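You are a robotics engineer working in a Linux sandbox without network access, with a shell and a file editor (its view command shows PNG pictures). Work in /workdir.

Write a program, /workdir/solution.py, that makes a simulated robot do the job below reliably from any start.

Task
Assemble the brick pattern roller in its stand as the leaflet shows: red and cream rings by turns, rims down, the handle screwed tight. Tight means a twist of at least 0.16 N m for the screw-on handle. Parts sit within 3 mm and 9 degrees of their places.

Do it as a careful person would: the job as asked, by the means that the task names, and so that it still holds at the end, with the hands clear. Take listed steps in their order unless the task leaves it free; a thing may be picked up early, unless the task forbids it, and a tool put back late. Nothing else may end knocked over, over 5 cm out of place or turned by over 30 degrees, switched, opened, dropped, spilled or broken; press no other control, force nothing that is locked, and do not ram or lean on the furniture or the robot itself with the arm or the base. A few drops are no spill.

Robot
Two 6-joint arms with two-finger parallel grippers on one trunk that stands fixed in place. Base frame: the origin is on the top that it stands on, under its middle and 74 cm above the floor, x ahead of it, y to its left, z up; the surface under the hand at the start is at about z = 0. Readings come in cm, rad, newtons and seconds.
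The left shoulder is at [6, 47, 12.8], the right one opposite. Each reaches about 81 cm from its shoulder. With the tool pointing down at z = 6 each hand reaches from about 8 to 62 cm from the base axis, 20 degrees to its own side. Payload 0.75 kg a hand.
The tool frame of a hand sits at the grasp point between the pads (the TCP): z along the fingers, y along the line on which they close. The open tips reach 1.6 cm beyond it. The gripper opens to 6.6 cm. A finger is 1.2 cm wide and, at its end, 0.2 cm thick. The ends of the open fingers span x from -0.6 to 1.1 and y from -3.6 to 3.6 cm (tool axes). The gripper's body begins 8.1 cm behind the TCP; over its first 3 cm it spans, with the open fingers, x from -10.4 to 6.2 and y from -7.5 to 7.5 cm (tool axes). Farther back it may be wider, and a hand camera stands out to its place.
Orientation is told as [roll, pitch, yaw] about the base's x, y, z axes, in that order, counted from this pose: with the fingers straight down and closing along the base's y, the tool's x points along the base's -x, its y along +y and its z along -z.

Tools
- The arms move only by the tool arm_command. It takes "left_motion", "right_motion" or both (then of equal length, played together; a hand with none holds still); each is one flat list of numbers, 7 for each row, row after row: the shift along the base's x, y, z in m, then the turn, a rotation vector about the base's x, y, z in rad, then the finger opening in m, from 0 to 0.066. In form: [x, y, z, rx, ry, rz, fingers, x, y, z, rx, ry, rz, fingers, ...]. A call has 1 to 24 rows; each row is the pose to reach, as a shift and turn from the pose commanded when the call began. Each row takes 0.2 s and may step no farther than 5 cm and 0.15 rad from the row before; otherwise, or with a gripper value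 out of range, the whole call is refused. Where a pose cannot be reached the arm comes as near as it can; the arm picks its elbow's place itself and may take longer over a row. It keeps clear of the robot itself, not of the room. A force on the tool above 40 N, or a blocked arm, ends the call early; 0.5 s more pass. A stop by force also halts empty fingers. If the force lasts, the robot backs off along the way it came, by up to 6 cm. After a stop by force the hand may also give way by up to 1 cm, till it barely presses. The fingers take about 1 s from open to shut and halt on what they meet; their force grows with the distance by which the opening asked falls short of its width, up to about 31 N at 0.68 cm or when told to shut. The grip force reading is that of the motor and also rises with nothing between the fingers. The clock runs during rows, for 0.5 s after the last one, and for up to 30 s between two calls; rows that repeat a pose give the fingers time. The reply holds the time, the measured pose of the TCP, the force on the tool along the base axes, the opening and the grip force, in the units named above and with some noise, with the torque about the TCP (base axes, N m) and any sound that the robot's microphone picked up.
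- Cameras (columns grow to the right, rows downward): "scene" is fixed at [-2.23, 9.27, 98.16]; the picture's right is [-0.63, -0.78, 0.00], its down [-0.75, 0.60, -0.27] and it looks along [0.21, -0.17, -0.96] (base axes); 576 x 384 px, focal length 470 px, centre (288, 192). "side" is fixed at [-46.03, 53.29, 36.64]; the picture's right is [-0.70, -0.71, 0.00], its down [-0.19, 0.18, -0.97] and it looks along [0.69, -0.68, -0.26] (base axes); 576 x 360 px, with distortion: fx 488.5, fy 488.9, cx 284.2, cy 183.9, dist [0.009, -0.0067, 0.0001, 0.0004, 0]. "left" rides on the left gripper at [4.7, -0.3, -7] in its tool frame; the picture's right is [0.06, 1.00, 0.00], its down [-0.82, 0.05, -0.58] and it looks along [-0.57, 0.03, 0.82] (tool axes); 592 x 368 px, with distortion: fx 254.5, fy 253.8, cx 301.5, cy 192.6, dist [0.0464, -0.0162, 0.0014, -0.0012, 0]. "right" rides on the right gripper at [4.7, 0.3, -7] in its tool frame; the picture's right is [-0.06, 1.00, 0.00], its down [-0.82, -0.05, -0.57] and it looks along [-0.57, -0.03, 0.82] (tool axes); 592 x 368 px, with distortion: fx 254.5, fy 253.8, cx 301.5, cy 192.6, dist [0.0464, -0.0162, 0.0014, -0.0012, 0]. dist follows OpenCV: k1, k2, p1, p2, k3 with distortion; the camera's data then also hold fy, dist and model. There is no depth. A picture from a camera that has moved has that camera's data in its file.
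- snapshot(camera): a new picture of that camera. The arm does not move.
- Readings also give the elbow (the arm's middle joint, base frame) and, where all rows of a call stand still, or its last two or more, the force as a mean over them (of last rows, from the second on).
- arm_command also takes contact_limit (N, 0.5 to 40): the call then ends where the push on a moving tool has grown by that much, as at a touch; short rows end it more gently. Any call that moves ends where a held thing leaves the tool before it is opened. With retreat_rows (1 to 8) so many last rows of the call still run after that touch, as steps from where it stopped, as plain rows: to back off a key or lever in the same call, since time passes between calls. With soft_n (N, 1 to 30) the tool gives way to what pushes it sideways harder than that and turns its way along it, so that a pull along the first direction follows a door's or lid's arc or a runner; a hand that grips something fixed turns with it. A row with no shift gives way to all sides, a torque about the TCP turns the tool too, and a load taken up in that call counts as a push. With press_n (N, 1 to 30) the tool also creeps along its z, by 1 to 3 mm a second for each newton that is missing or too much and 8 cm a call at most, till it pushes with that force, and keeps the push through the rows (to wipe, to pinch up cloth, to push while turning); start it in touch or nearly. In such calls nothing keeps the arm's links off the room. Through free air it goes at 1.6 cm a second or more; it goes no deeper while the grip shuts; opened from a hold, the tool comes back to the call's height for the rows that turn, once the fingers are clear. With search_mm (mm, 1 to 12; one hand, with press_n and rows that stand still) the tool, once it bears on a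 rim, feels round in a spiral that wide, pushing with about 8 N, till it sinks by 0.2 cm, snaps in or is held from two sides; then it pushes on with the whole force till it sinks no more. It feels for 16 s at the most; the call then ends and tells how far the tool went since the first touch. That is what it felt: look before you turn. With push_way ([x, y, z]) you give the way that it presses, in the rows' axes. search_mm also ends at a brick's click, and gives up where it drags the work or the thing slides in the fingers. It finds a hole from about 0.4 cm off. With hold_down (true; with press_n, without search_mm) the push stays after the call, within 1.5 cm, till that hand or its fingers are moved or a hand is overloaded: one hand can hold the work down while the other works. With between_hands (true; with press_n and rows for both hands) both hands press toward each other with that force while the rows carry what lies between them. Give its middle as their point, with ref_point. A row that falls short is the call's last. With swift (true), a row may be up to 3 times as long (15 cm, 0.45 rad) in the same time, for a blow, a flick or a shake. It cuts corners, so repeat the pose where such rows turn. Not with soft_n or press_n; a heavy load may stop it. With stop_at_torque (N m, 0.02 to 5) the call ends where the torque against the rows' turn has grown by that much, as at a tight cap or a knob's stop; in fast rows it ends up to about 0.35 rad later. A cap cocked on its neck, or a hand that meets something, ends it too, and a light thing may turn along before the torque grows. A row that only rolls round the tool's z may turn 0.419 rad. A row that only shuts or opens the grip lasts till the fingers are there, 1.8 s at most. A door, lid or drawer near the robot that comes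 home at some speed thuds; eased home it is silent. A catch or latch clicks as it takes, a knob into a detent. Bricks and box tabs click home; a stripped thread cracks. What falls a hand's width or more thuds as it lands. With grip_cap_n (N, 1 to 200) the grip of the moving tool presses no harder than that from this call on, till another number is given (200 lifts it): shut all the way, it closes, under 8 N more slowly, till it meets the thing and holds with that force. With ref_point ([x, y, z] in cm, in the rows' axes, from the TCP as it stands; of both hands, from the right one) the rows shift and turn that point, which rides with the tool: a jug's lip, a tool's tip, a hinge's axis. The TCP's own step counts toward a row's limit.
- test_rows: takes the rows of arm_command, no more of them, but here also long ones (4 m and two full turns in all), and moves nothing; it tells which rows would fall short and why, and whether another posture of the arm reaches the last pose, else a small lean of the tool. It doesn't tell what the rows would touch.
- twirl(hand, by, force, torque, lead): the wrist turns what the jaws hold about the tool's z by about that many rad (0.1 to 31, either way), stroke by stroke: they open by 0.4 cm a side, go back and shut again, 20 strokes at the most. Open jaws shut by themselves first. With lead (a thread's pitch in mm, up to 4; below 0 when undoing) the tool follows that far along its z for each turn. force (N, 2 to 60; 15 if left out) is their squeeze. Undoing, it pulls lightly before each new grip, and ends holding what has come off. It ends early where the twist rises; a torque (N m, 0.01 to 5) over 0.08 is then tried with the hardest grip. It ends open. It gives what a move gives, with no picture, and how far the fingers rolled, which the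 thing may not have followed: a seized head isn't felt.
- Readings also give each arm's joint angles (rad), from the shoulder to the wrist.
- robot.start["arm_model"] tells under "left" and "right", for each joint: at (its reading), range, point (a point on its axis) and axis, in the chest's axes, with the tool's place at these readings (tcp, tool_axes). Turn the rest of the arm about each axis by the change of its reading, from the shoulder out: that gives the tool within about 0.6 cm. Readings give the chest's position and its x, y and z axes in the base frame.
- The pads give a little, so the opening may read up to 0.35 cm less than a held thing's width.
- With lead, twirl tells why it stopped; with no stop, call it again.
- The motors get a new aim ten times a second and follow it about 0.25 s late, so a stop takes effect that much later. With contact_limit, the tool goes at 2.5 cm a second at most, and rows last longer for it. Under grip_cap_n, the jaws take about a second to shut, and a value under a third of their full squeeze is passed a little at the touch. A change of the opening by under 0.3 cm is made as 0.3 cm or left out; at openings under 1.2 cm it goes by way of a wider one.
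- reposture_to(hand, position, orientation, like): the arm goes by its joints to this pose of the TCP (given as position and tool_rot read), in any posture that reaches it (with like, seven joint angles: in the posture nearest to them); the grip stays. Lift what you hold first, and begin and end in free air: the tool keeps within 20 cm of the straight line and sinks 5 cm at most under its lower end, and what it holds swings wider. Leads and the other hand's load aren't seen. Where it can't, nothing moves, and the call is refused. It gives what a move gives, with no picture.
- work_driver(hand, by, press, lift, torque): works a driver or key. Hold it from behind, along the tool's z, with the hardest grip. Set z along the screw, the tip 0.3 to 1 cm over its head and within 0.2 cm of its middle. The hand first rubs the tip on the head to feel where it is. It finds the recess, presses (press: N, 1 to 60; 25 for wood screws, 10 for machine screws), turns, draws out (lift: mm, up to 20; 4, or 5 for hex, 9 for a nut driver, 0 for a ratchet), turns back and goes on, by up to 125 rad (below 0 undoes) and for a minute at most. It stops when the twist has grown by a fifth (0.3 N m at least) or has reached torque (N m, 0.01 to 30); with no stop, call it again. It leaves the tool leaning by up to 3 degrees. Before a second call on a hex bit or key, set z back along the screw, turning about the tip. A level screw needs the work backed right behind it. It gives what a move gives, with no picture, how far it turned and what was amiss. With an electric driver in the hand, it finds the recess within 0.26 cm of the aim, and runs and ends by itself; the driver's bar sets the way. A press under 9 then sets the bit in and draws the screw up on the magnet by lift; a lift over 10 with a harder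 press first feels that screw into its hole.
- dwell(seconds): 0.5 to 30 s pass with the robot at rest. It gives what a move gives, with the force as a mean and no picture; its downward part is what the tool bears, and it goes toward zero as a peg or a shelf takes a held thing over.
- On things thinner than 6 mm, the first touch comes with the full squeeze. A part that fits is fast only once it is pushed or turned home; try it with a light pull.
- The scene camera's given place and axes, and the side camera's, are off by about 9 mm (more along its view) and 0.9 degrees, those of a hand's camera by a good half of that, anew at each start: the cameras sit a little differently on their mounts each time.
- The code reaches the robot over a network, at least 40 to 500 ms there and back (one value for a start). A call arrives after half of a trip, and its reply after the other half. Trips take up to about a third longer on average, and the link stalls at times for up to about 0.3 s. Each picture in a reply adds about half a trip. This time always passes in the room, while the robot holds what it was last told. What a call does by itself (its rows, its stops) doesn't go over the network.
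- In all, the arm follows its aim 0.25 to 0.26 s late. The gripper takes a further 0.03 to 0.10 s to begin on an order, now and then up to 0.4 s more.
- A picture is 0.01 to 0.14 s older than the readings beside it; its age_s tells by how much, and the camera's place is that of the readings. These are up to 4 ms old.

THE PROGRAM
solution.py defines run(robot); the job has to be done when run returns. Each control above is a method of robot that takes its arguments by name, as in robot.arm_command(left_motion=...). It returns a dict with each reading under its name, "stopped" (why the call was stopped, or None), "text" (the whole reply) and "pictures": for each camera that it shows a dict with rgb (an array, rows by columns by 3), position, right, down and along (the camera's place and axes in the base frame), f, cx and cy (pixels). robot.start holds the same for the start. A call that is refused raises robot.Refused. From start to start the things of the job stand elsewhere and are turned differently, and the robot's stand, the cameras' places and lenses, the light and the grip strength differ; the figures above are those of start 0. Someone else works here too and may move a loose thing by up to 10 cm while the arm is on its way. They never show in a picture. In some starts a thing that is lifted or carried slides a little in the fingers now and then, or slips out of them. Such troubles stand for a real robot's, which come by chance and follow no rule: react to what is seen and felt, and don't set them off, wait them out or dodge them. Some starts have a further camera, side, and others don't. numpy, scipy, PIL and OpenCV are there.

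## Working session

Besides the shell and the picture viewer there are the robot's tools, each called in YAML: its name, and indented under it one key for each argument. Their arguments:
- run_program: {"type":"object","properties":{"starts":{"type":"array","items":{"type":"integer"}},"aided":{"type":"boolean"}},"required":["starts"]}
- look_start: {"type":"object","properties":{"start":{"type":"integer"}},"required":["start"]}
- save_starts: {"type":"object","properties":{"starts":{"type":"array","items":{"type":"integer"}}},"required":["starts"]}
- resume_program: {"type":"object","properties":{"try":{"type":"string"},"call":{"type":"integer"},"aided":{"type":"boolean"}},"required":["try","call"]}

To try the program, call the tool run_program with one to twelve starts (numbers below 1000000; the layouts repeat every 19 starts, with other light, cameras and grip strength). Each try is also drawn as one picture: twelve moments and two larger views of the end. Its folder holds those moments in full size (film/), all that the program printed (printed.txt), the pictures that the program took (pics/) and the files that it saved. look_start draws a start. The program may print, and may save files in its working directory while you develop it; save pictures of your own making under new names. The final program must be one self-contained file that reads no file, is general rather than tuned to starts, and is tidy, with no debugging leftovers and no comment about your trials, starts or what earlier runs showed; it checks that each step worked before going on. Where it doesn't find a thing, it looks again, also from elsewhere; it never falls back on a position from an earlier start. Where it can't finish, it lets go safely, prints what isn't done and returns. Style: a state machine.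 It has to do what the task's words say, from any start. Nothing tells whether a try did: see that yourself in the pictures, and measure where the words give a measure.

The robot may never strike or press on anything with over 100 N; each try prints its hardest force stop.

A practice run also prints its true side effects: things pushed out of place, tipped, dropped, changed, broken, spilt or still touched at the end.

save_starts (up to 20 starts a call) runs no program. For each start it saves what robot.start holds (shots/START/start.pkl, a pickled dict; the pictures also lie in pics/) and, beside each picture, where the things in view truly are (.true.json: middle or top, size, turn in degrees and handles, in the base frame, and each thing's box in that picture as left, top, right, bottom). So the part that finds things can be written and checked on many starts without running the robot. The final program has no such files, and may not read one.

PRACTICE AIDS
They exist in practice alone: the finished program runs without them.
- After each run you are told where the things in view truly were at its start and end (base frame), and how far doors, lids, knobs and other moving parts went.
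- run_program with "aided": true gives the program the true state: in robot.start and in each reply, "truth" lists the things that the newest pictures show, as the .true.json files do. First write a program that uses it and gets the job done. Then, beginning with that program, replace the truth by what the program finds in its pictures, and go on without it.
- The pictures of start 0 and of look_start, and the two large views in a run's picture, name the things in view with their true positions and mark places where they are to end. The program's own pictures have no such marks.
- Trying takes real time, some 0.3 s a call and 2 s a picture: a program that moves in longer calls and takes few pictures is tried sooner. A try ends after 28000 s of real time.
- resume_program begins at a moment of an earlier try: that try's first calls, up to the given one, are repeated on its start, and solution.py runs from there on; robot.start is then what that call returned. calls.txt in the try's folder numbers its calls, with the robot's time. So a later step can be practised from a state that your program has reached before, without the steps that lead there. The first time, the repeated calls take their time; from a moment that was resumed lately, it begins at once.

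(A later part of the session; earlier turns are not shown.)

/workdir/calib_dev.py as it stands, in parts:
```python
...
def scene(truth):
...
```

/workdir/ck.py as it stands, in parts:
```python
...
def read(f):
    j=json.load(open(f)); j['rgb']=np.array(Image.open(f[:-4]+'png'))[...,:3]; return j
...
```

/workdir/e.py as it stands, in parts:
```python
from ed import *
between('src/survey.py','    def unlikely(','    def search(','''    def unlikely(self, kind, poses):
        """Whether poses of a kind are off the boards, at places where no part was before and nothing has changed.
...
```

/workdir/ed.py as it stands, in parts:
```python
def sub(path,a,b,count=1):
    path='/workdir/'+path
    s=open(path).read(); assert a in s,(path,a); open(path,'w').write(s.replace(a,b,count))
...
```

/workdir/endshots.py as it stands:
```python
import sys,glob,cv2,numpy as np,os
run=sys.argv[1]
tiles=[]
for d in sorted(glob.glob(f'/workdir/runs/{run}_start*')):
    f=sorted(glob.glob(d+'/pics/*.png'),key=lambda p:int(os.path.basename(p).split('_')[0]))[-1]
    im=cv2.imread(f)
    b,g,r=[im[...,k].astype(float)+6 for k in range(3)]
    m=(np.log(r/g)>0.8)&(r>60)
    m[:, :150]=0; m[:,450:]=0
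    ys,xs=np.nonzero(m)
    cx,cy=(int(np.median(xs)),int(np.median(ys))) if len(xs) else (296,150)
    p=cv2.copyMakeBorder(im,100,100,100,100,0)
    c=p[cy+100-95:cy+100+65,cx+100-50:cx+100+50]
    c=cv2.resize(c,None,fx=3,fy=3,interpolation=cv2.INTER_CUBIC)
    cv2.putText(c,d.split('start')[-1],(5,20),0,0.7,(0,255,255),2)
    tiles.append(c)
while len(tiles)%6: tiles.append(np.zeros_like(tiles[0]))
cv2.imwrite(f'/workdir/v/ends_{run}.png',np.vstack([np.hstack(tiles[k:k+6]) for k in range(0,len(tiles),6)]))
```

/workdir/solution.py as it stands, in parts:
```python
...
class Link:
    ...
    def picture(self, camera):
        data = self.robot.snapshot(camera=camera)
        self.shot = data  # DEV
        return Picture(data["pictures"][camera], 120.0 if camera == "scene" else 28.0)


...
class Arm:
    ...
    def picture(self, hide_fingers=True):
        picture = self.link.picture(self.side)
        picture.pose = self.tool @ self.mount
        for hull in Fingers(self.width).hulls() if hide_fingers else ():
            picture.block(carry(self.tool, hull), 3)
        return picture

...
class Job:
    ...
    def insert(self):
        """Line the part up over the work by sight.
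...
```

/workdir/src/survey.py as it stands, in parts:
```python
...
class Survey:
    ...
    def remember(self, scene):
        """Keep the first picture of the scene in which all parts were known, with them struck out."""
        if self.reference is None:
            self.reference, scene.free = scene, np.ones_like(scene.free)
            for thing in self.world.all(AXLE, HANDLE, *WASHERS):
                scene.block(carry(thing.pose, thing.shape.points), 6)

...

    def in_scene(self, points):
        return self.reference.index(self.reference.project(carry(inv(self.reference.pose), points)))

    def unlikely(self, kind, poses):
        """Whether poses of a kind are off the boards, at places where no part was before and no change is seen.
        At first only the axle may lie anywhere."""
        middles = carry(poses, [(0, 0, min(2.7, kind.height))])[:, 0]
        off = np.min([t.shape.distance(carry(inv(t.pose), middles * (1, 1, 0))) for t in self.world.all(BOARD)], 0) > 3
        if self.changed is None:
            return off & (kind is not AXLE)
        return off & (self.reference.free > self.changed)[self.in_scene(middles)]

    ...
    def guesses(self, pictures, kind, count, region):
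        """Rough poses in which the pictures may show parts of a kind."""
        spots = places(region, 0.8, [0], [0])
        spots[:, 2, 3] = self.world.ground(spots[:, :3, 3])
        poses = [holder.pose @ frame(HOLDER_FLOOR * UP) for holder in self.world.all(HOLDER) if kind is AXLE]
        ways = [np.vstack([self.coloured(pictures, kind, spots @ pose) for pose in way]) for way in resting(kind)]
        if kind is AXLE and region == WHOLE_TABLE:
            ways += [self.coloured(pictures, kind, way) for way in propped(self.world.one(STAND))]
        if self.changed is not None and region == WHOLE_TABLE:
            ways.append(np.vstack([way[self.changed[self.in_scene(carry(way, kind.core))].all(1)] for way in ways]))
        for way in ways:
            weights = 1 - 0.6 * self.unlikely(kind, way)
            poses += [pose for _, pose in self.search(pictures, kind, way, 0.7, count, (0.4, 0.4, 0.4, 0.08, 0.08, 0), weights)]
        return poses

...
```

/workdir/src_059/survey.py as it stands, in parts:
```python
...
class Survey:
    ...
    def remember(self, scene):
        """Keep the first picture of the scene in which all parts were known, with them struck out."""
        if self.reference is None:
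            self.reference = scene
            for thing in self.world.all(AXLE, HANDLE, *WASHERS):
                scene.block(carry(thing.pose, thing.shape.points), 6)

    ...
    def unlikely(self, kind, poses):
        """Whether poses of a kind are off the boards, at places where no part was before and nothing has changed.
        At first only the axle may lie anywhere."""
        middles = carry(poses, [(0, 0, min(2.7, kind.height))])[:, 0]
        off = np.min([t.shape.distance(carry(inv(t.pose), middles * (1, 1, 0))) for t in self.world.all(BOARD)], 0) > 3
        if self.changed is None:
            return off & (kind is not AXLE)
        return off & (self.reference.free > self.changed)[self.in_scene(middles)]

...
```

View /workdir/v/a.png

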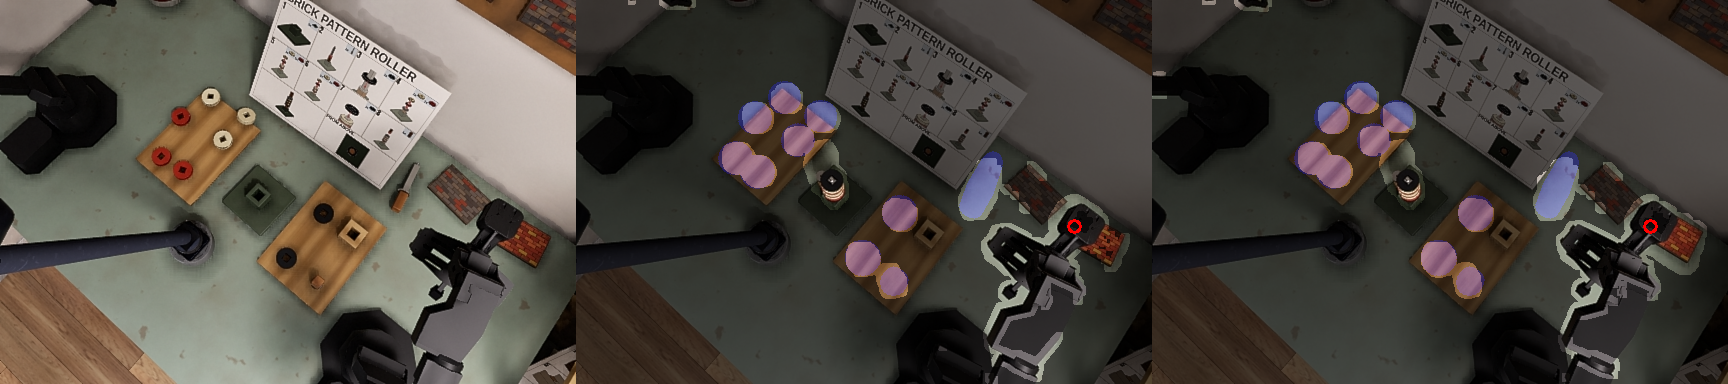

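```bash
cd /workdir && python - <<'E'
import sys; sys.path.insert(0,'/workdir')
from ed import *
sub('src/survey.py','''            self.reference, scene.free = scene, np.ones_like(scene.free)
''','''            self.reference = scene
''')
sub('src/survey.py','''at places where no part was before and no change is seen.
''','''at places where no part was before and nothing has changed.
''')
sub('src/survey.py','''    def in_scene(self, points):
''','''    def in_scene(self, points):
        """The pixels of points in the kept picture."""
''')
sub('src/survey.py','''        """Rough poses in which the pictures may show parts of a kind."""
''','''        """Rough poses in which the pictures may show parts of a kind. A search of the whole table also tries
        the axle on the stand, and the places where the scene has changed."""
''')
E
ls stunt.py resume.txt patch.py 2>&1 | head -3; python build.py final && python lint.py && cp solution.py final_060.py && cp -r src src_060; diff final_058.py final_060.py | grep -c '^[<>]'
```

```text
ls: cannot access 'stunt.py': No such file or directory
ls: cannot access 'resume.txt': No such file or directory
ls: cannot access 'patch.py': No such file or directory
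2016 lines
outline 621 {'_eye'}
attrs never read set()
40
```

run_program:
  starts: [5045,5046,5047,5048,5049,5050,5051,5052,5053,5054,5055,5056]
  aided: false

```text
start 5045: the program ran to its end; ended at 895 s after 666 calls; force stops 0; side effects: none; picture: runs/060_start5045/film.png
truly, at the start (base frame, cm): roller stand middle [16.6, 0.9, 2.5], turned -98.0 degrees; roller axle middle [24.9, -23.2, 8.3], turned -92.0 degrees; end disc middle [11.1, -14.2, 1.3], turned -92.0 degrees; red pattern ring middle [6.0, 24.3, 1.2], turned 78.0 degrees; cream pattern ring middle [19.5, 17.0, 1.4], turned -90.0 degrees; red pattern ring middle [11.0, 17.0, 1.4], turned -90.0 degrees; cream pattern ring middle [27.0, 31.5, 1.2], turned -59.0 degrees; red pattern ring middle [19.5, 26.0, 1.4], turned -90.0 degrees; cream pattern ring middle [29.8, 21.3, 1.4], turned 156.0 degrees; end disc middle [25.1, -14.7, 1.3], turned -92.0 degrees; screw-on handle middle [10.8, -23.2, 3.6], turned -92.0 degrees; roller leaflet middle [47.0, -4.7, 13.3], turned -88.0 degrees; axle parts board middle [19.0, -19.0, 1.9], turned -92.0 degrees; ring parts board middle [19.5, 21.5, 0.4], turned -90.0 degrees; grey trial tile middle [51.0, -36.5, 0.4], turned -99.0 degrees
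truly, at the end (base frame, cm): roller stand middle [16.6, 0.9, 2.5], turned -98.0 degrees; roller axle middle [16.6, 0.9, 9.1], turned -10.0 degrees; end disc middle [16.6, 0.9, 15.1], turned -104.0 degrees; red pattern ring middle [16.6, 0.9, 13.0], turned 77.0 degrees; cream pattern ring middle [16.6, 0.9, 14.1], turned -103.0 degrees; red pattern ring middle [16.6, 0.9, 10.8], turned -102.0 degrees; cream pattern ring middle [16.6, 0.9, 9.7], turned -11.0 degrees; red pattern ring middle [16.6, 0.9, 8.6], turned -101.0 degrees; cream pattern ring middle [16.6, 0.9, 11.9], turned -102.0 degrees; end disc middle [16.6, 0.9, 7.6], turned -100.0 degrees; screw-on handle middle [16.6, 0.9, 18.3], turned -40.0 degrees; ring parts board middle [19.5, 21.5, 0.4], turned -90.0 degrees; axle parts board middle [18.9, -19.0, 1.9], turned -92.0 degrees; sealed plaster tub middle [48.5, 61.5, 6.4], turned -75.0 degrees; grey trial tile middle [51.0, -36.5, 0.4], turned -99.0 degrees; red trial tile middle [51.0, -53.5, 0.4], turned -84.0 degrees
Setback: the cream ring is not as it was seen.
The roller is assembled, and its handle is tightened to 0.37 N m.

start 5046: the program ran to its end; ended at 1127 s after 679 calls; force stops 0; side effects: none; picture: runs/060_start5046/film.png
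truly, at the start (base frame, cm): roller stand middle [17.5, -3.8, 2.5], turned -76.0 degrees; roller axle middle [43.1, -32.5, 1.4], turned -98.0 degrees; end disc middle [11.5, -19.0, 1.3], turned -90.0 degrees; red pattern ring middle [10.5, 18.8, 1.4], turned 4.0 degrees; cream pattern ring middle [19.8, 12.3, 1.4], turned -92.0 degrees; red pattern ring middle [11.3, 12.5, 1.4], turned -92.0 degrees; cream pattern ring middle [27.0, 24.8, 1.4], turned 122.0 degrees; red pattern ring middle [18.8, 26.9, 1.2], turned 96.0 degrees; cream pattern ring middle [29.6, 12.2, 1.4], turned 82.0 degrees; end disc middle [25.5, -19.0, 1.3], turned -90.0 degrees; screw-on handle middle [11.5, -28.0, 3.6], turned -90.0 degrees; roller leaflet middle [48.0, -2.9, 13.3], turned -91.0 degrees; axle parts board middle [19.5, -23.5, 1.9], turned -90.0 degrees; ring parts board middle [20.0, 16.8, 0.4], turned -92.0 degrees; grey trial tile middle [51.0, -41.6, 0.4], turned -98.0 degrees
truly, at the end (base frame, cm): roller stand middle [17.5, -3.8, 2.5], turned -76.0 degrees; roller axle middle [17.5, -3.8, 9.1], turned 12.0 degrees; end disc middle [17.5, -3.8, 15.1], turned -172.0 degrees; red pattern ring middle [17.5, -3.8, 10.8], turned 10.0 degrees; cream pattern ring middle [17.5, -3.8, 14.1], turned -82.0 degrees; red pattern ring middle [17.5, -3.8, 13.0], turned -171.0 degrees; cream pattern ring middle [17.5, -3.8, 9.7], turned 101.0 degrees; red pattern ring middle [17.5, -3.8, 8.6], turned 101.0 degrees; cream pattern ring middle [17.5, -3.8, 11.9], turned 99.0 degrees; end disc middle [17.5, -3.8, 7.6], turned -80.0 degrees; screw-on handle middle [17.5, -3.8, 18.3], turned 60.0 degrees; axle parts board middle [19.5, -23.5, 1.9], turned -90.0 degrees; sealed plaster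 tub middle [48.5, 56.5, 6.4], turned -75.0 degrees; ring parts board middle [20.0, 16.8, 0.4], turned -92.0 degrees; grey trial tile middle [51.0, -41.6, 0.4], turned -98.0 degrees; red trial tile middle [51.0, -58.5, 0.4], turned -84.0 degrees
Setback: the axle did not go on.
Setback: the red ring is not as it was seen.
The roller is assembled, and its handle is tightened to 0.31 N m.

start 5047: the program ran to its end; ended at 1077 s after 671 calls; force stops 0; side effects: none; picture: runs/060_start5047/film.png
truly, at the start (base frame, cm): roller stand middle [23.0, -9.5, 2.5], turned -80.0 degrees; roller axle middle [43.8, -29.1, 5.5], turned 177.0 degrees; end disc middle [16.5, -24.0, 1.3], turned -90.0 degrees; red pattern ring middle [16.0, 16.0, 1.4], turned -90.0 degrees; cream pattern ring middle [24.5, 7.0, 1.4], turned -90.0 degrees; red pattern ring middle [15.0, 9.1, 1.4], turned 134.0 degrees; cream pattern ring middle [32.4, 18.0, 1.4], turned -59.0 degrees; red pattern ring middle [24.5, 16.0, 1.4], turned -90.0 degrees; cream pattern ring middle [35.6, 9.1, 1.4], turned 66.0 degrees; end disc middle [30.5, -24.0, 1.3], turned -90.0 degrees; screw-on handle middle [16.5, -33.0, 3.6], turned -90.0 degrees; ring parts board middle [24.5, 11.5, 0.4], turned -90.0 degrees; roller leaflet middle [52.4, -7.9, 13.3], turned -86.0 degrees; axle parts board middle [24.5, -28.5, 1.9], turned -90.0 degrees
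truly, at the end (base frame, cm): roller stand middle [23.0, -9.5, 2.5], turned -80.0 degrees; roller axle middle [23.0, -9.5, 9.1], turned -82.0 degrees; end disc middle [23.0, -9.5, 7.7], turned -172.0 degrees; red pattern ring middle [23.0, -9.5, 13.0], turned 6.0 degrees; cream pattern ring middle [23.0, -9.5, 9.7], turned -172.0 degrees; red pattern ring middle [23.0, -9.5, 10.8], turned -173.0 degrees; cream pattern ring middle [23.0, -9.5, 11.9], turned 7.0 degrees; red pattern ring middle [23.0, -9.5, 8.6], turned -82.0 degrees; cream pattern ring middle [23.0, -9.5, 14.1], turned 96.0 degrees; end disc middle [23.0, -9.5, 15.1], turned 5.0 degrees; screw-on handle middle [23.0, -9.5, 18.3], turned -4.0 degrees; axle parts board middle [24.5, -28.5, 1.9], turned -90.0 degrees; sealed plaster tub middle [53.5, 51.5, 6.4], turned -75.0 degrees; ring parts board middle [24.5, 11.5, 0.4], turned -90.0 degrees; grey trial tile middle [56.0, -46.5, 0.4], turned -99.0 degrees
Setback: the red ring did not go on.
The roller is assembled, and its handle is tightened to 0.32 N m.

start 5048: the program ran to its end; ended at 1095 s after 727 calls; force stops 0; side effects: none; picture: runs/060_start5048/film.png
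truly, at the start (base frame, cm): roller stand middle [18.2, -4.8, 2.5], turned -92.0 degrees; roller axle middle [44.1, -30.4, 1.3], turned -79.0 degrees; end disc middle [11.5, -19.0, 1.3], turned -90.0 degrees; red pattern ring middle [11.0, 21.0, 1.4], turned -90.0 degrees; cream pattern ring middle [24.2, 12.4, 1.4], turned -25.0 degrees; red pattern ring middle [11.8, 14.4, 1.4], turned 22.0 degrees; cream pattern ring middle [31.1, 22.9, 1.4], turned -55.0 degrees; red pattern ring middle [22.0, 24.9, 1.4], turned -26.0 degrees; cream pattern ring middle [33.0, 12.3, 1.2], turned 74.0 degrees; end disc middle [25.5, -19.0, 1.3], turned -90.0 degrees; screw-on handle middle [11.5, -28.0, 3.6], turned -90.0 degrees; roller leaflet middle [48.5, -4.7, 13.3], turned -89.0 degrees; ring parts board middle [19.5, 16.5, 0.4], turned -90.0 degrees; axle parts board middle [19.5, -23.5, 1.9], turned -90.0 degrees; grey trial tile middle [51.0, -41.5, 0.4], turned -99.0 degrees
truly, at the end (base frame, cm): roller stand middle [18.2, -4.8, 2.5], turned -92.0 degrees; roller axle middle [18.2, -4.8, 9.1], turned -4.0 degrees; end disc middle [18.2, -4.8, 15.1], turned -98.0 degrees; red pattern ring middle [18.2, -4.8, 13.0], turned -7.0 degrees; cream pattern ring middle [18.2, -4.8, 14.1], turned -8.0 degrees; red pattern ring middle [18.2, -4.8, 10.8], turned 83.0 degrees; cream pattern ring middle [18.2, -4.8, 11.9], turned -7.0 degrees; red pattern ring middle [18.2, -4.8, 8.6], turned -6.0 degrees; cream pattern ring middle [18.2, -4.8, 9.7], turned -6.0 degrees; end disc middle [18.2, -4.8, 7.6], turned 85.0 degrees; screw-on handle middle [18.2, -4.8, 18.3], turned -17.0 degrees; axle parts board middle [19.5, -23.5, 1.9], turned -90.0 degrees; sealed plaster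 tub middle [48.5, 56.5, 6.4], turned -75.0 degrees; grey trial tile middle [51.0, -41.5, 0.4], turned -99.0 degrees; ring parts board middle [19.5, 16.5, 0.4], turned -90.0 degrees; red trial tile middle [51.0, -58.5, 0.4], turned -84.0 degrees
Setback: the axle lay awkwardly.
Setback: the axle did not go on.
Setback: the axle did not go on.
Setback: the axle did not go on.
Setback: the axle did not go on.
The roller is assembled, and its handle is tightened to 0.34 N m.

start 5049: the program ran to its end; ended at 1036 s after 683 calls; force stops 0; side effects: none; picture: runs/060_start5049/film.png
truly, at the start (base frame, cm): roller stand middle [16.1, -3.1, 2.5], turned -99.0 degrees; roller axle middle [24.9, -27.9, 8.3], turned -88.0 degrees; end disc middle [10.6, -19.8, 1.3], turned -88.0 degrees; red pattern ring middle [13.6, 20.6, 1.4], turned -77.0 degrees; cream pattern ring middle [19.8, 13.2, 1.4], turned -92.0 degrees; red pattern ring middle [11.3, 13.6, 1.4], turned -92.0 degrees; cream pattern ring middle [28.6, 21.9, 1.4], turned -92.0 degrees; red pattern ring middle [20.6, 20.0, 1.4], turned -178.0 degrees; cream pattern ring middle [32.7, 14.0, 1.4], turned 65.0 degrees; end disc middle [32.4, -23.5, 1.1], turned -83.0 degrees; screw-on handle middle [10.9, -28.8, 3.6], turned -88.0 degrees; roller leaflet middle [47.5, -4.1, 13.3], turned -89.0 degrees; ring parts board middle [20.0, 17.7, 0.4], turned -92.0 degrees; axle parts board middle [18.8, -24.1, 1.9], turned -88.0 degrees; grey trial tile middle [51.0, -41.5, 0.4], turned -99.0 degrees
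truly, at the end (base frame, cm): roller stand middle [16.1, -3.0, 2.5], turned -99.0 degrees; roller axle middle [16.1, -3.0, 9.1], turned 79.0 degrees; end disc middle [16.1, -3.0, 15.1], turned -105.0 degrees; red pattern ring middle [16.1, -3.0, 10.8], turned -13.0 degrees; cream pattern ring middle [16.1, -3.0, 14.1], turned -105.0 degrees; red pattern ring middle [16.0, -3.0, 8.6], turned -102.0 degrees; cream pattern ring middle [16.1, -3.0, 9.7], turned -103.0 degrees; red pattern ring middle [16.1, -3.0, 13.0], turned 166.0 degrees; cream pattern ring middle [16.1, -3.0, 11.9], turned 166.0 degrees; end disc middle [16.1, -3.0, 7.6], turned 78.0 degrees; screw-on handle middle [16.1, -3.0, 18.3], turned -23.0 degrees; axle parts board middle [18.7, -24.1, 1.9], turned -88.0 degrees; sealed plaster tub middle [48.5, 56.5, 6.4], turned -75.0 degrees; ring parts board middle [19.9, 17.7, 0.4], turned -92.0 degrees; grey trial tile middle [51.0, -41.5, 0.4], turned -99.0 degrees; red trial tile middle [51.0, -58.5, 0.4], turned -84.0 degrees
The roller is assembled, and its handle is tightened to 0.31 N m.

start 5050: the program ran to its end; ended at 1071 s after 671 calls; force stops 0; side effects: none; picture: runs/060_start5050/film.png
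truly, at the start (base frame, cm): roller stand middle [15.6, -0.6, 2.5], turned -92.0 degrees; roller axle middle [38.4, -19.7, 5.8], turned -87.0 degrees; end disc middle [10.8, -14.8, 1.3], turned -88.0 degrees; red pattern ring middle [9.4, 24.2, 1.4], turned 135.0 degrees; cream pattern ring middle [22.4, 17.9, 1.4], turned -15.0 degrees; red pattern ring middle [11.0, 17.0, 1.4], turned -90.0 degrees; cream pattern ring middle [24.7, 28.8, 1.4], turned -70.0 degrees; red pattern ring middle [17.8, 27.6, 1.4], turned 100.0 degrees; cream pattern ring middle [30.8, 21.3, 1.4], turned 103.0 degrees; end disc middle [24.7, -14.3, 1.3], turned -88.0 degrees; screw-on handle middle [11.1, -23.8, 3.6], turned -88.0 degrees; roller leaflet middle [47.4, 0.3, 13.3], turned -89.0 degrees; axle parts board middle [18.9, -19.0, 1.9], turned -88.0 degrees; ring parts board middle [19.5, 21.5, 0.4], turned -90.0 degrees; sealed plaster tub middle [48.5, 61.5, 6.4], turned -75.0 degrees
truly, at the end (base frame, cm): roller stand middle [15.6, -0.6, 2.5], turned -92.0 degrees; roller axle middle [15.6, -0.6, 9.1], turned 86.0 degrees; end disc middle [15.6, -0.6, 15.1], turned -99.0 degrees; cream pattern ring middle [15.6, -0.6, 14.1], turned -8.0 degrees; red pattern ring middle [15.6, -0.6, 10.8], turned -96.0 degrees; cream pattern ring middle [15.6, -0.6, 9.7], turned -96.0 degrees; red pattern ring middle [15.6, -0.7, 8.6], turned 85.0 degrees; cream pattern ring middle [15.6, -0.6, 11.9], turned -97.0 degrees; screw-on handle middle [15.6, -0.6, 18.3], turned -19.0 degrees; ring parts board middle [19.5, 21.4, 0.4], turned -90.0 degrees; axle parts board middle [18.9, -19.1, 1.9], turned -88.0 degrees; sealed plaster tub middle [48.5, 61.5, 6.4], turned -75.0 degrees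; grey trial tile middle [51.0, -36.5, 0.4], turned -99.0 degrees; red trial tile middle [51.0, -53.5, 0.4], turned -84.0 degrees
The roller is assembled, and its handle is tightened to 0.33 N m.

start 5051: the program ran to its end; ended at 959 s after 666 calls; force stops 0; side effects: none; picture: runs/060_start5051/film.png
truly, at the start (base frame, cm): roller stand middle [15.6, 2.0, 2.5], turned -83.0 degrees; roller axle middle [32.8, -38.9, 1.3], turned 2.0 degrees; end disc middle [11.5, -14.0, 1.3], turned -90.0 degrees; red pattern ring middle [11.0, 26.0, 1.4], turned -90.0 degrees; cream pattern ring middle [21.2, 16.9, 1.4], turned 8.0 degrees; red pattern ring middle [9.4, 19.1, 1.4], turned -141.0 degrees; cream pattern ring middle [29.6, 26.5, 1.4], turned 24.0 degrees; red pattern ring middle [18.8, 28.5, 1.4], turned 17.0 degrees; cream pattern ring middle [31.4, 18.5, 1.4], turned 166.0 degrees; end disc middle [25.5, -14.0, 1.3], turned -90.0 degrees; screw-on handle middle [11.5, -23.0, 3.6], turned -90.0 degrees; roller leaflet middle [46.5, 6.8, 13.3], turned -93.0 degrees; axle parts board middle [19.5, -18.5, 1.9], turned -90.0 degrees; ring parts board middle [19.5, 21.5, 0.4], turned -90.0 degrees; grey trial tile middle [51.0, -36.5, 0.4], turned -99.0 degrees
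truly, at the end (base frame, cm): roller stand middle [15.6, 2.0, 2.5], turned -83.0 degrees; roller axle middle [15.6, 2.0, 9.1], turned -175.0 degrees; end disc middle [15.6, 2.0, 15.1], turned -179.0 degrees; red pattern ring middle [15.6, 2.0, 13.0], turned -88.0 degrees; cream pattern ring middle [15.6, 2.0, 14.1], turned 2.0 degrees; red pattern ring middle [15.6, 2.0, 8.6], turned -176.0 degrees; cream pattern ring middle [15.6, 2.0, 9.7], turned 4.0 degrees; red pattern ring middle [15.6, 2.0, 10.8], turned 3.0 degrees; cream pattern ring middle [15.6, 2.0, 11.9], turned -177.0 degrees; end disc middle [15.6, 2.0, 7.6], turned -176.0 degrees; screw-on handle middle [15.6, 2.0, 18.3], turned -34.0 degrees; ring parts board middle [19.5, 21.5, 0.4], turned -90.0 degrees; axle parts board middle [19.5, -18.5, 1.9], turned -90.0 degrees; sealed plaster tub middle [48.5, 61.5, 6.4], turned -75.0 degrees; grey trial tile middle [51.0, -36.5, 0.4], turned -99.0 degrees; red trial tile middle [51.0, -53.5, 0.4], turned -84.0 degrees
Setback: the axle did not go on.
The roller is assembled, and its handle is tightened to 0.30 N m.

start 5052: the program ran to its end; ended at 1221 s after 726 calls; force stops 0; side effects: none; picture: runs/060_start5052/film.png
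truly, at the start (base frame, cm): roller stand middle [17.4, -4.2, 2.5], turned -95.0 degrees; roller axle middle [38.6, -19.4, 6.1], turned -2.0 degrees; end disc middle [11.5, -19.0, 1.3], turned -90.0 degrees; red pattern ring middle [5.8, 22.2, 1.2], turned 100.0 degrees; cream pattern ring middle [20.9, 16.0, 1.4], turned 114.0 degrees; red pattern ring middle [10.8, 13.9, 1.4], turned 39.0 degrees; cream pattern ring middle [27.6, 25.4, 1.4], turned 99.0 degrees; red pattern ring middle [20.2, 27.1, 1.1], turned 60.0 degrees; cream pattern ring middle [28.0, 12.0, 1.4], turned -90.0 degrees; end disc middle [25.5, -19.0, 1.3], turned -90.0 degrees; screw-on handle middle [11.5, -28.0, 3.6], turned -90.0 degrees; roller leaflet middle [47.6, -9.3, 13.3], turned -91.0 degrees; axle parts board middle [19.5, -23.5, 1.9], turned -90.0 degrees; ring parts board middle [19.5, 16.5, 0.4], turned -90.0 degrees; grey trial tile middle [51.0, -41.5, 0.4], turned -99.0 degrees
truly, at the end (base frame, cm): roller stand middle [17.4, -4.2, 2.5], turned -95.0 degrees; roller axle middle [17.4, -4.2, 9.1], turned 173.0 degrees; end disc middle [17.4, -4.2, 15.1], turned 169.0 degrees; red pattern ring middle [17.4, -4.2, 10.8], turned 171.0 degrees; cream pattern ring middle [17.4, -4.2, 14.1], turned 170.0 degrees; red pattern ring middle [17.4, -4.2, 8.6], turned 82.0 degrees; cream pattern ring middle [17.4, -4.2, 11.9], turned 81.0 degrees; red pattern ring middle [17.4, -4.2, 13.0], turned -100.0 degrees; cream pattern ring middle [17.4, -4.2, 9.7], turned -9.0 degrees; end disc middle [17.4, -4.2, 7.6], turned 172.0 degrees; screw-on handle middle [17.4, -4.2, 18.3], turned 72.0 degrees; axle parts board middle [19.5, -23.5, 1.9], turned -90.0 degrees; sealed plaster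 tub middle [48.5, 56.5, 6.4], turned -75.0 degrees; grey trial tile middle [51.0, -41.5, 0.4], turned -99.0 degrees; ring parts board middle [19.5, 16.5, 0.4], turned -90.0 degrees; red trial tile middle [51.0, -58.5, 0.4], turned -84.0 degrees
Setback: the red ring slipped out of the fingers.
Setback: the end disc is not as it was seen.
The roller is assembled, and its handle is tightened to 0.33 N m.

start 5053: the program ran to its end; ended at 960 s after 674 calls; force stops 0; side effects: none; picture: runs/060_start5053/film.png
truly, at the start (base frame, cm): roller stand middle [16.7, 2.2, 2.5], turned -89.0 degrees; roller axle middle [25.5, -22.5, 8.3], turned -90.0 degrees; end disc middle [33.3, -13.3, 1.1], turned 0.0 degrees; red pattern ring middle [7.4, 25.9, 1.4], turned -180.0 degrees; cream pattern ring middle [23.0, 20.3, 1.4], turned -40.0 degrees; red pattern ring middle [11.0, 17.0, 1.4], turned -90.0 degrees; cream pattern ring middle [27.0, 31.3, 1.3], turned 71.0 degrees; red pattern ring middle [19.3, 28.8, 1.4], turned 72.0 degrees; cream pattern ring middle [32.4, 16.9, 1.4], turned 176.0 degrees; end disc middle [25.5, -14.0, 1.3], turned -90.0 degrees; screw-on handle middle [11.5, -23.0, 3.6], turned -90.0 degrees; roller leaflet middle [47.9, 0.0, 13.3], turned -88.0 degrees; axle parts board middle [19.5, -18.5, 1.9], turned -90.0 degrees; ring parts board middle [19.5, 21.5, 0.4], turned -90.0 degrees; grey trial tile middle [51.0, -36.5, 0.4], turned -99.0 degrees
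truly, at the end (base frame, cm): roller stand middle [16.7, 2.2, 2.5], turned -89.0 degrees; roller axle middle [16.7, 2.2, 9.1], turned -1.0 degrees; end disc middle [16.7, 2.2, 15.1], turned 174.0 degrees; red pattern ring middle [16.7, 2.2, 8.6], turned 177.0 degrees; cream pattern ring middle [16.7, 2.2, 11.9], turned 86.0 degrees; red pattern ring middle [16.7, 2.2, 13.0], turned -94.0 degrees; cream pattern ring middle [16.7, 2.2, 9.7], turned 177.0 degrees; red pattern ring middle [16.7, 2.2, 10.8], turned 87.0 degrees; cream pattern ring middle [16.7, 2.2, 14.1], turned 175.0 degrees; end disc middle [16.7, 2.2, 7.6], turned -92.0 degrees; screw-on handle middle [16.7, 2.2, 18.3], turned -40.0 degrees; ring parts board middle [19.5, 21.5, 0.4], turned -90.0 degrees; axle parts board middle [19.4, -18.6, 1.9], turned -90.0 degrees; sealed plaster tub middle [48.5, 61.5, 6.4], turned -75.0 degrees; grey trial tile middle [51.0, -36.5, 0.4], turned -99.0 degrees; red trial tile middle [51.0, -53.5, 0.4], turned -84.0 degrees
The roller is assembled, and its handle is tightened to 0.30 N m.

start 5054: the program ran to its end; ended at 1089 s after 719 calls; force stops 0; side effects: none; picture: runs/060_start5054/film.png
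truly, at the start (base frame, cm): roller stand middle [17.3, -2.1, 2.5], turned -89.0 degrees; roller axle middle [25.5, -27.5, 8.3], turned -90.0 degrees; end disc middle [11.5, -19.0, 1.3], turned -90.0 degrees; red pattern ring middle [11.0, 21.0, 1.4], turned -90.0 degrees; cream pattern ring middle [17.7, 12.0, 1.4], turned 1.0 degrees; red pattern ring middle [8.7, 13.3, 1.4], turned 76.0 degrees; cream pattern ring middle [28.0, 21.0, 1.4], turned -90.0 degrees; red pattern ring middle [20.9, 24.8, 1.4], turned -85.0 degrees; cream pattern ring middle [26.3, 12.9, 1.4], turned -59.0 degrees; end disc middle [25.5, -19.0, 1.3], turned -90.0 degrees; screw-on handle middle [11.5, -28.0, 3.6], turned -90.0 degrees; roller leaflet middle [46.6, -9.7, 13.3], turned -89.0 degrees; ring parts board middle [19.5, 16.5, 0.4], turned -90.0 degrees; axle parts board middle [19.5, -23.5, 1.9], turned -90.0 degrees; grey trial tile middle [51.0, -41.5, 0.4], turned -99.0 degrees
truly, at the end (base frame, cm): roller stand middle [17.3, -2.1, 2.5], turned -89.0 degrees; roller axle middle [17.3, -2.1, 9.1], turned -1.0 degrees; end disc middle [17.3, -2.1, 15.1], turned -94.0 degrees; red pattern ring middle [17.3, -2.1, 13.0], turned -3.0 degrees; cream pattern ring middle [17.3, -2.1, 11.9], turned -2.0 degrees; red pattern ring middle [17.3, -2.1, 10.8], turned 89.0 degrees; cream pattern ring middle [17.3, -2.1, 14.1], turned -93.0 degrees; red pattern ring middle [17.3, -2.1, 8.6], turned -92.0 degrees; cream pattern ring middle [17.3, -2.2, 9.7], turned -2.0 degrees; end disc middle [17.4, -2.1, 7.6], turned 178.0 degrees; screw-on handle middle [17.3, -2.1, 18.3], turned -12.0 degrees; axle parts board middle [19.4, -23.5, 1.9], turned -90.0 degrees; sealed plaster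 tub middle [48.5, 56.5, 6.4], turned -75.0 degrees; grey trial tile middle [51.0, -41.5, 0.4], turned -99.0 degrees; ring parts board middle [19.5, 16.5, 0.4], turned -90.0 degrees; red trial tile middle [51.0, -58.5, 0.4], turned -84.0 degrees
Setback: the axle did not go on.
Setback: the axle did not go on.
The roller is assembled, and its handle is tightened to 0.32 N m.

start 5055: the program ran to its end; ended at 1099 s after 737 calls; force stops 0; side effects: none; picture: runs/060_start5055/film.png
truly, at the start (base frame, cm): roller stand middle [17.5, -2.0, 2.5], turned -97.0 degrees; roller axle middle [43.8, -21.1, 1.4], turned -73.0 degrees; end disc middle [11.5, -19.0, 1.3], turned -90.0 degrees; red pattern ring middle [11.2, 22.1, 1.4], turned -90.0 degrees; cream pattern ring middle [18.1, 14.4, 1.4], turned 76.0 degrees; red pattern ring middle [11.1, 13.1, 1.4], turned -90.0 degrees; cream pattern ring middle [31.2, 23.1, 1.4], turned -78.0 degrees; red pattern ring middle [19.7, 22.1, 1.4], turned -90.0 degrees; cream pattern ring middle [33.3, 11.1, 1.2], turned 60.0 degrees; end disc middle [25.5, -19.0, 1.3], turned -90.0 degrees; screw-on handle middle [11.5, -28.0, 3.6], turned -90.0 degrees; roller leaflet middle [48.6, 1.3, 13.3], turned -90.0 degrees; ring parts board middle [19.7, 17.6, 0.4], turned -90.0 degrees; axle parts board middle [19.5, -23.5, 1.9], turned -90.0 degrees
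truly, at the end (base frame, cm): roller stand middle [17.5, -2.0, 2.5], turned -97.0 degrees; roller axle middle [17.5, -2.0, 9.1], turned 82.0 degrees; end disc middle [17.5, -2.0, 15.1], turned -102.0 degrees; red pattern ring middle [17.5, -2.0, 10.8], turned -100.0 degrees; cream pattern ring middle [17.5, -2.0, 14.1], turned 79.0 degrees; red pattern ring middle [17.5, -2.0, 13.0], turned -101.0 degrees; cream pattern ring middle [17.5, -2.0, 11.9], turned -101.0 degrees; red pattern ring middle [17.5, -2.0, 8.6], turned -100.0 degrees; cream pattern ring middle [17.5, -2.0, 9.7], turned -100.0 degrees; end disc middle [17.5, -2.0, 7.6], turned -9.0 degrees; screw-on handle middle [17.5, -2.0, 18.3], turned -21.0 degrees; axle parts board middle [19.5, -23.5, 1.9], turned -90.0 degrees; sealed plaster tub middle [48.5, 56.5, 6.4], turned -75.0 degrees; ring parts board middle [19.7, 17.6, 0.4], turned -90.0 degrees; grey trial tile middle [51.0, -41.5, 0.4], turned -99.0 degrees; red trial tile middle [51.0, -58.5, 0.4], turned -84.0 degrees
Setback: the axle lay awkwardly.
Setback: the end disc is not as it was seen.
The roller is assembled, and its handle is tightened to 0.33 N m.

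start 5056: the program ran to its end; ended at 901 s after 621 calls; force stops 0; side effects: none; picture: runs/060_start5056/film.png
truly, at the start (base frame, cm): roller stand middle [28.5, -9.1, 2.5], turned -82.0 degrees; roller axle middle [35.5, -32.5, 8.3], turned -90.0 degrees; end disc middle [21.5, -24.0, 1.3], turned -90.0 degrees; red pattern ring middle [16.6, 16.8, 1.4], turned 90.0 degrees; cream pattern ring middle [29.5, 7.0, 1.4], turned -90.0 degrees; red pattern ring middle [21.0, 7.0, 1.4], turned -90.0 degrees; cream pattern ring middle [38.0, 16.0, 1.4], turned -90.0 degrees; red pattern ring middle [29.2, 19.3, 1.4], turned 170.0 degrees; cream pattern ring middle [39.1, 8.5, 1.4], turned 108.0 degrees; end disc middle [35.5, -24.0, 1.3], turned -90.0 degrees; screw-on handle middle [21.5, -33.0, 3.6], turned -90.0 degrees; ring parts board middle [29.5, 11.5, 0.4], turned -90.0 degrees; axle parts board middle [29.5, -28.5, 1.9], turned -90.0 degrees; roller leaflet middle [57.1, -10.6, 13.3], turned -86.0 degrees
truly, at the end (base frame, cm): roller stand middle [28.5, -9.1, 2.5], turned -83.0 degrees; roller axle middle [28.5, -9.1, 9.1], turned 5.0 degrees; end disc middle [28.5, -9.1, 15.1], turned -179.0 degrees; red pattern ring middle [28.5, -9.1, 13.0], turned -178.0 degrees; cream pattern ring middle [28.5, -9.1, 9.7], turned -86.0 degrees; red pattern ring middle [28.5, -9.2, 10.8], turned -176.0 degrees; cream pattern ring middle [28.5, -9.1, 14.1], turned 2.0 degrees; red pattern ring middle [28.5, -9.1, 8.6], turned -87.0 degrees; cream pattern ring middle [28.5, -9.1, 11.9], turned 93.0 degrees; end disc middle [28.5, -9.1, 7.6], turned 95.0 degrees; screw-on handle middle [28.5, -9.1, 18.3], turned -20.0 degrees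; axle parts board middle [29.5, -28.5, 1.9], turned -90.0 degrees; sealed plaster tub middle [58.5, 51.5, 6.4], turned -75.0 degrees; ring parts board middle [29.5, 11.6, 0.4], turned -90.0 degrees
The roller is assembled, and its handle is tightened to 0.35 N m.
```

```bash
cd /workdir && python endshots.py 060
```

```text
(no output)
```

View /workdir/v/ends_060.png

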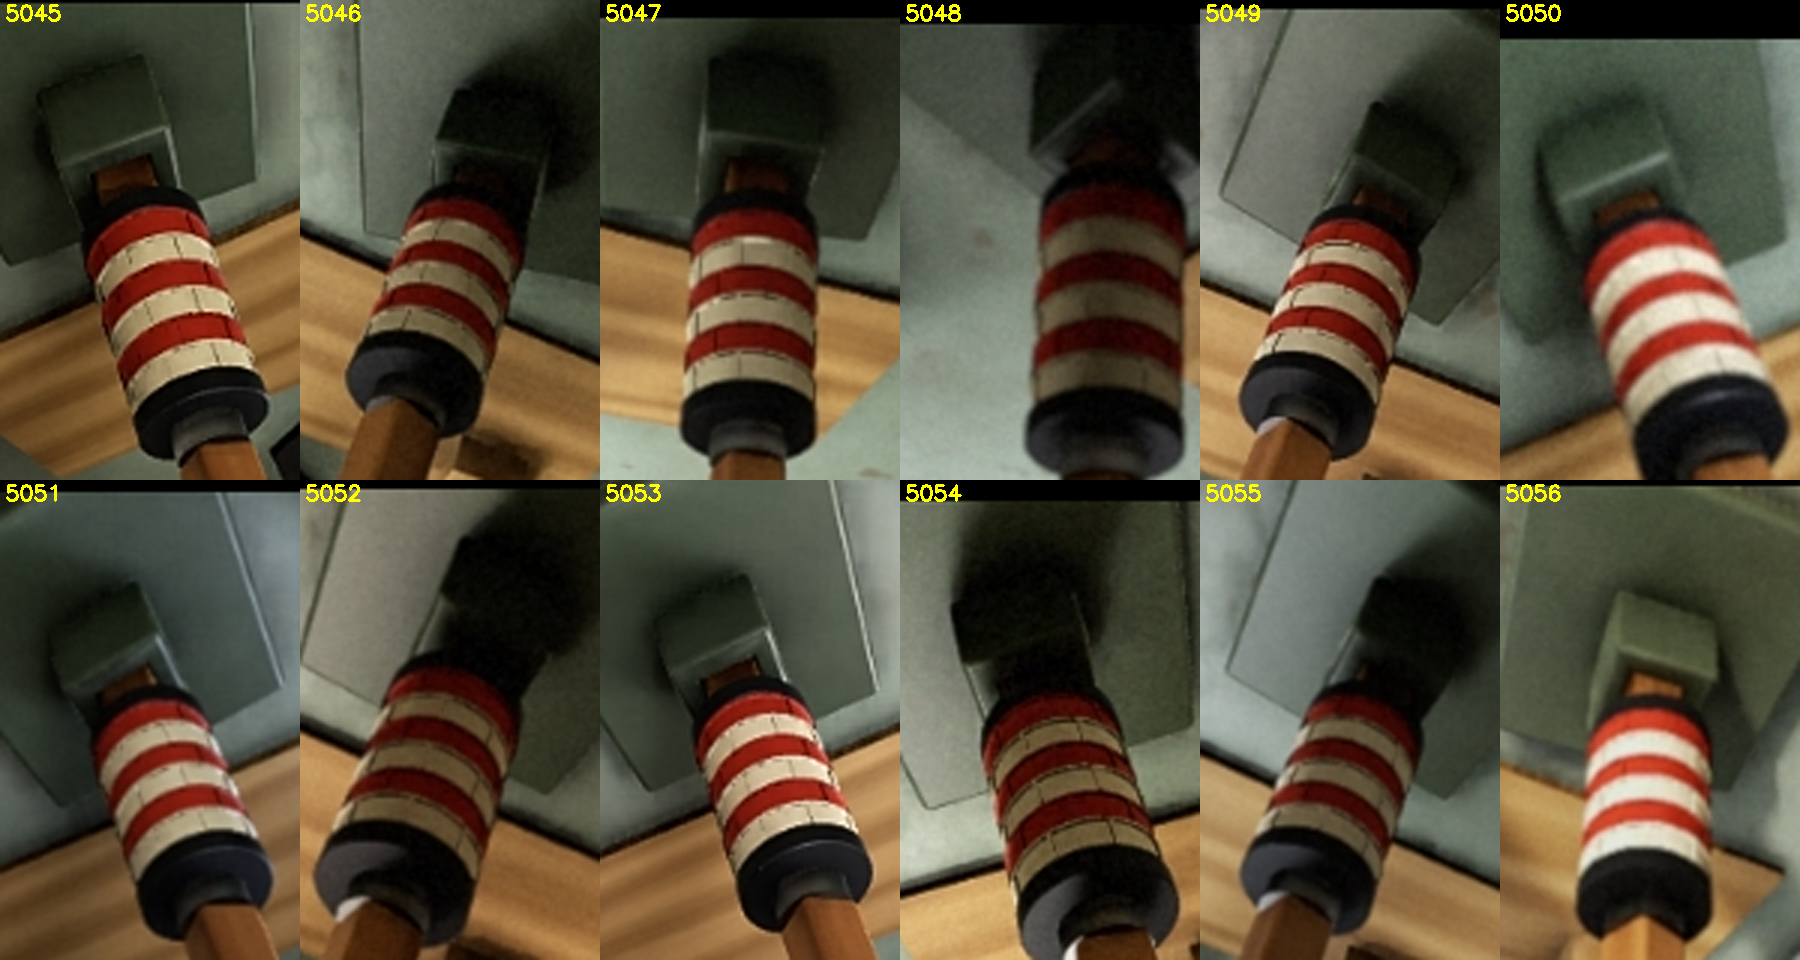

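View /workdir/runs/060_start5050/film.png

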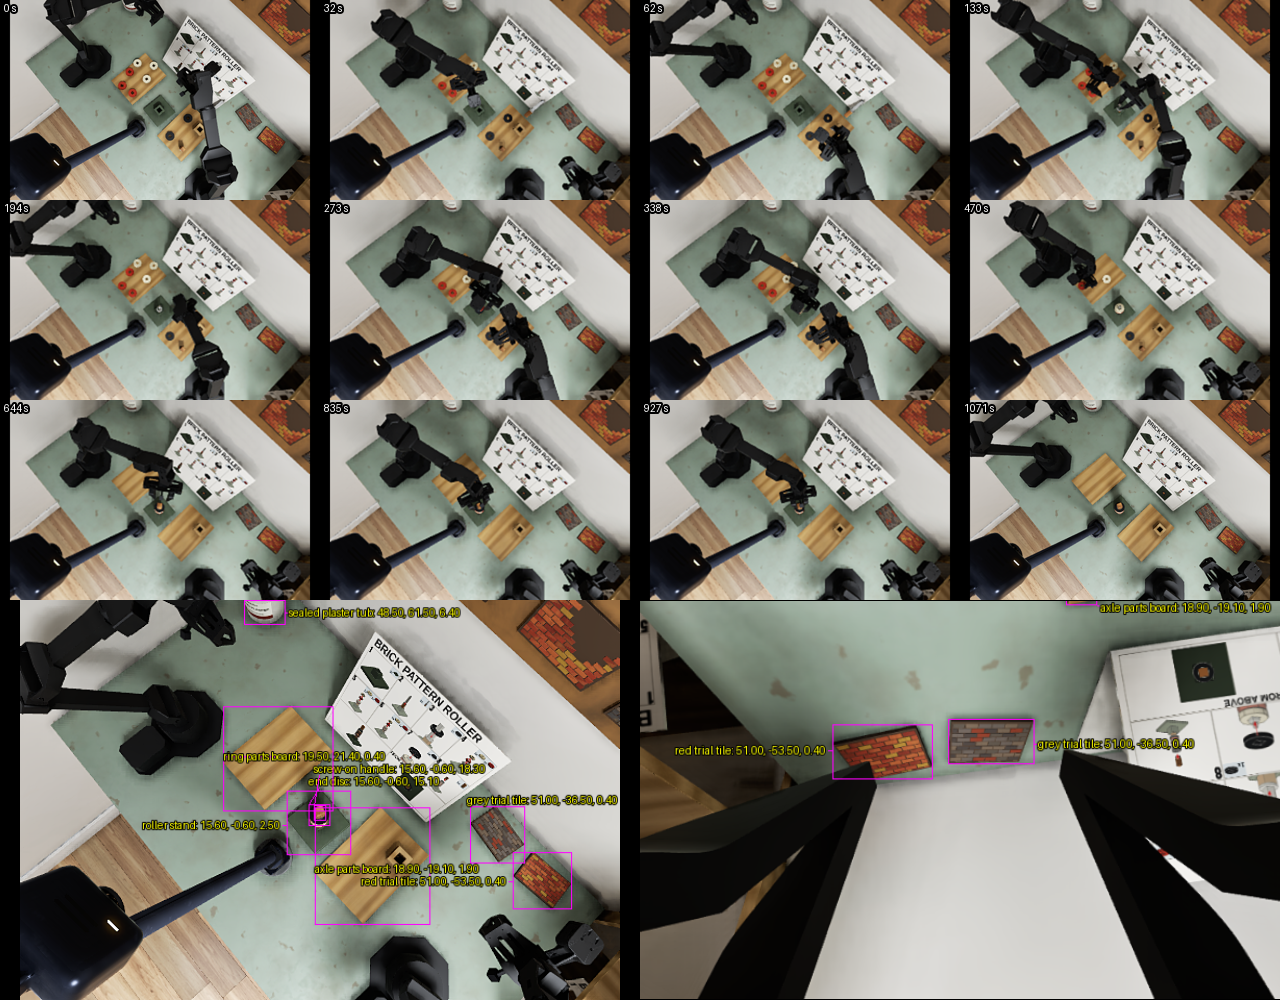

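```bash
cd /workdir && cmp solution.py final_060.py && echo same && python -c "import ast;ast.parse(open('solution.py').read());print('parses')" && wc -l solution.py && grep -nE "open\(|pickle|np\.load|imread|imwrite|truth|\.save\(" solution.py | head -20
```

```text
same
parses
2016 solution.py
```

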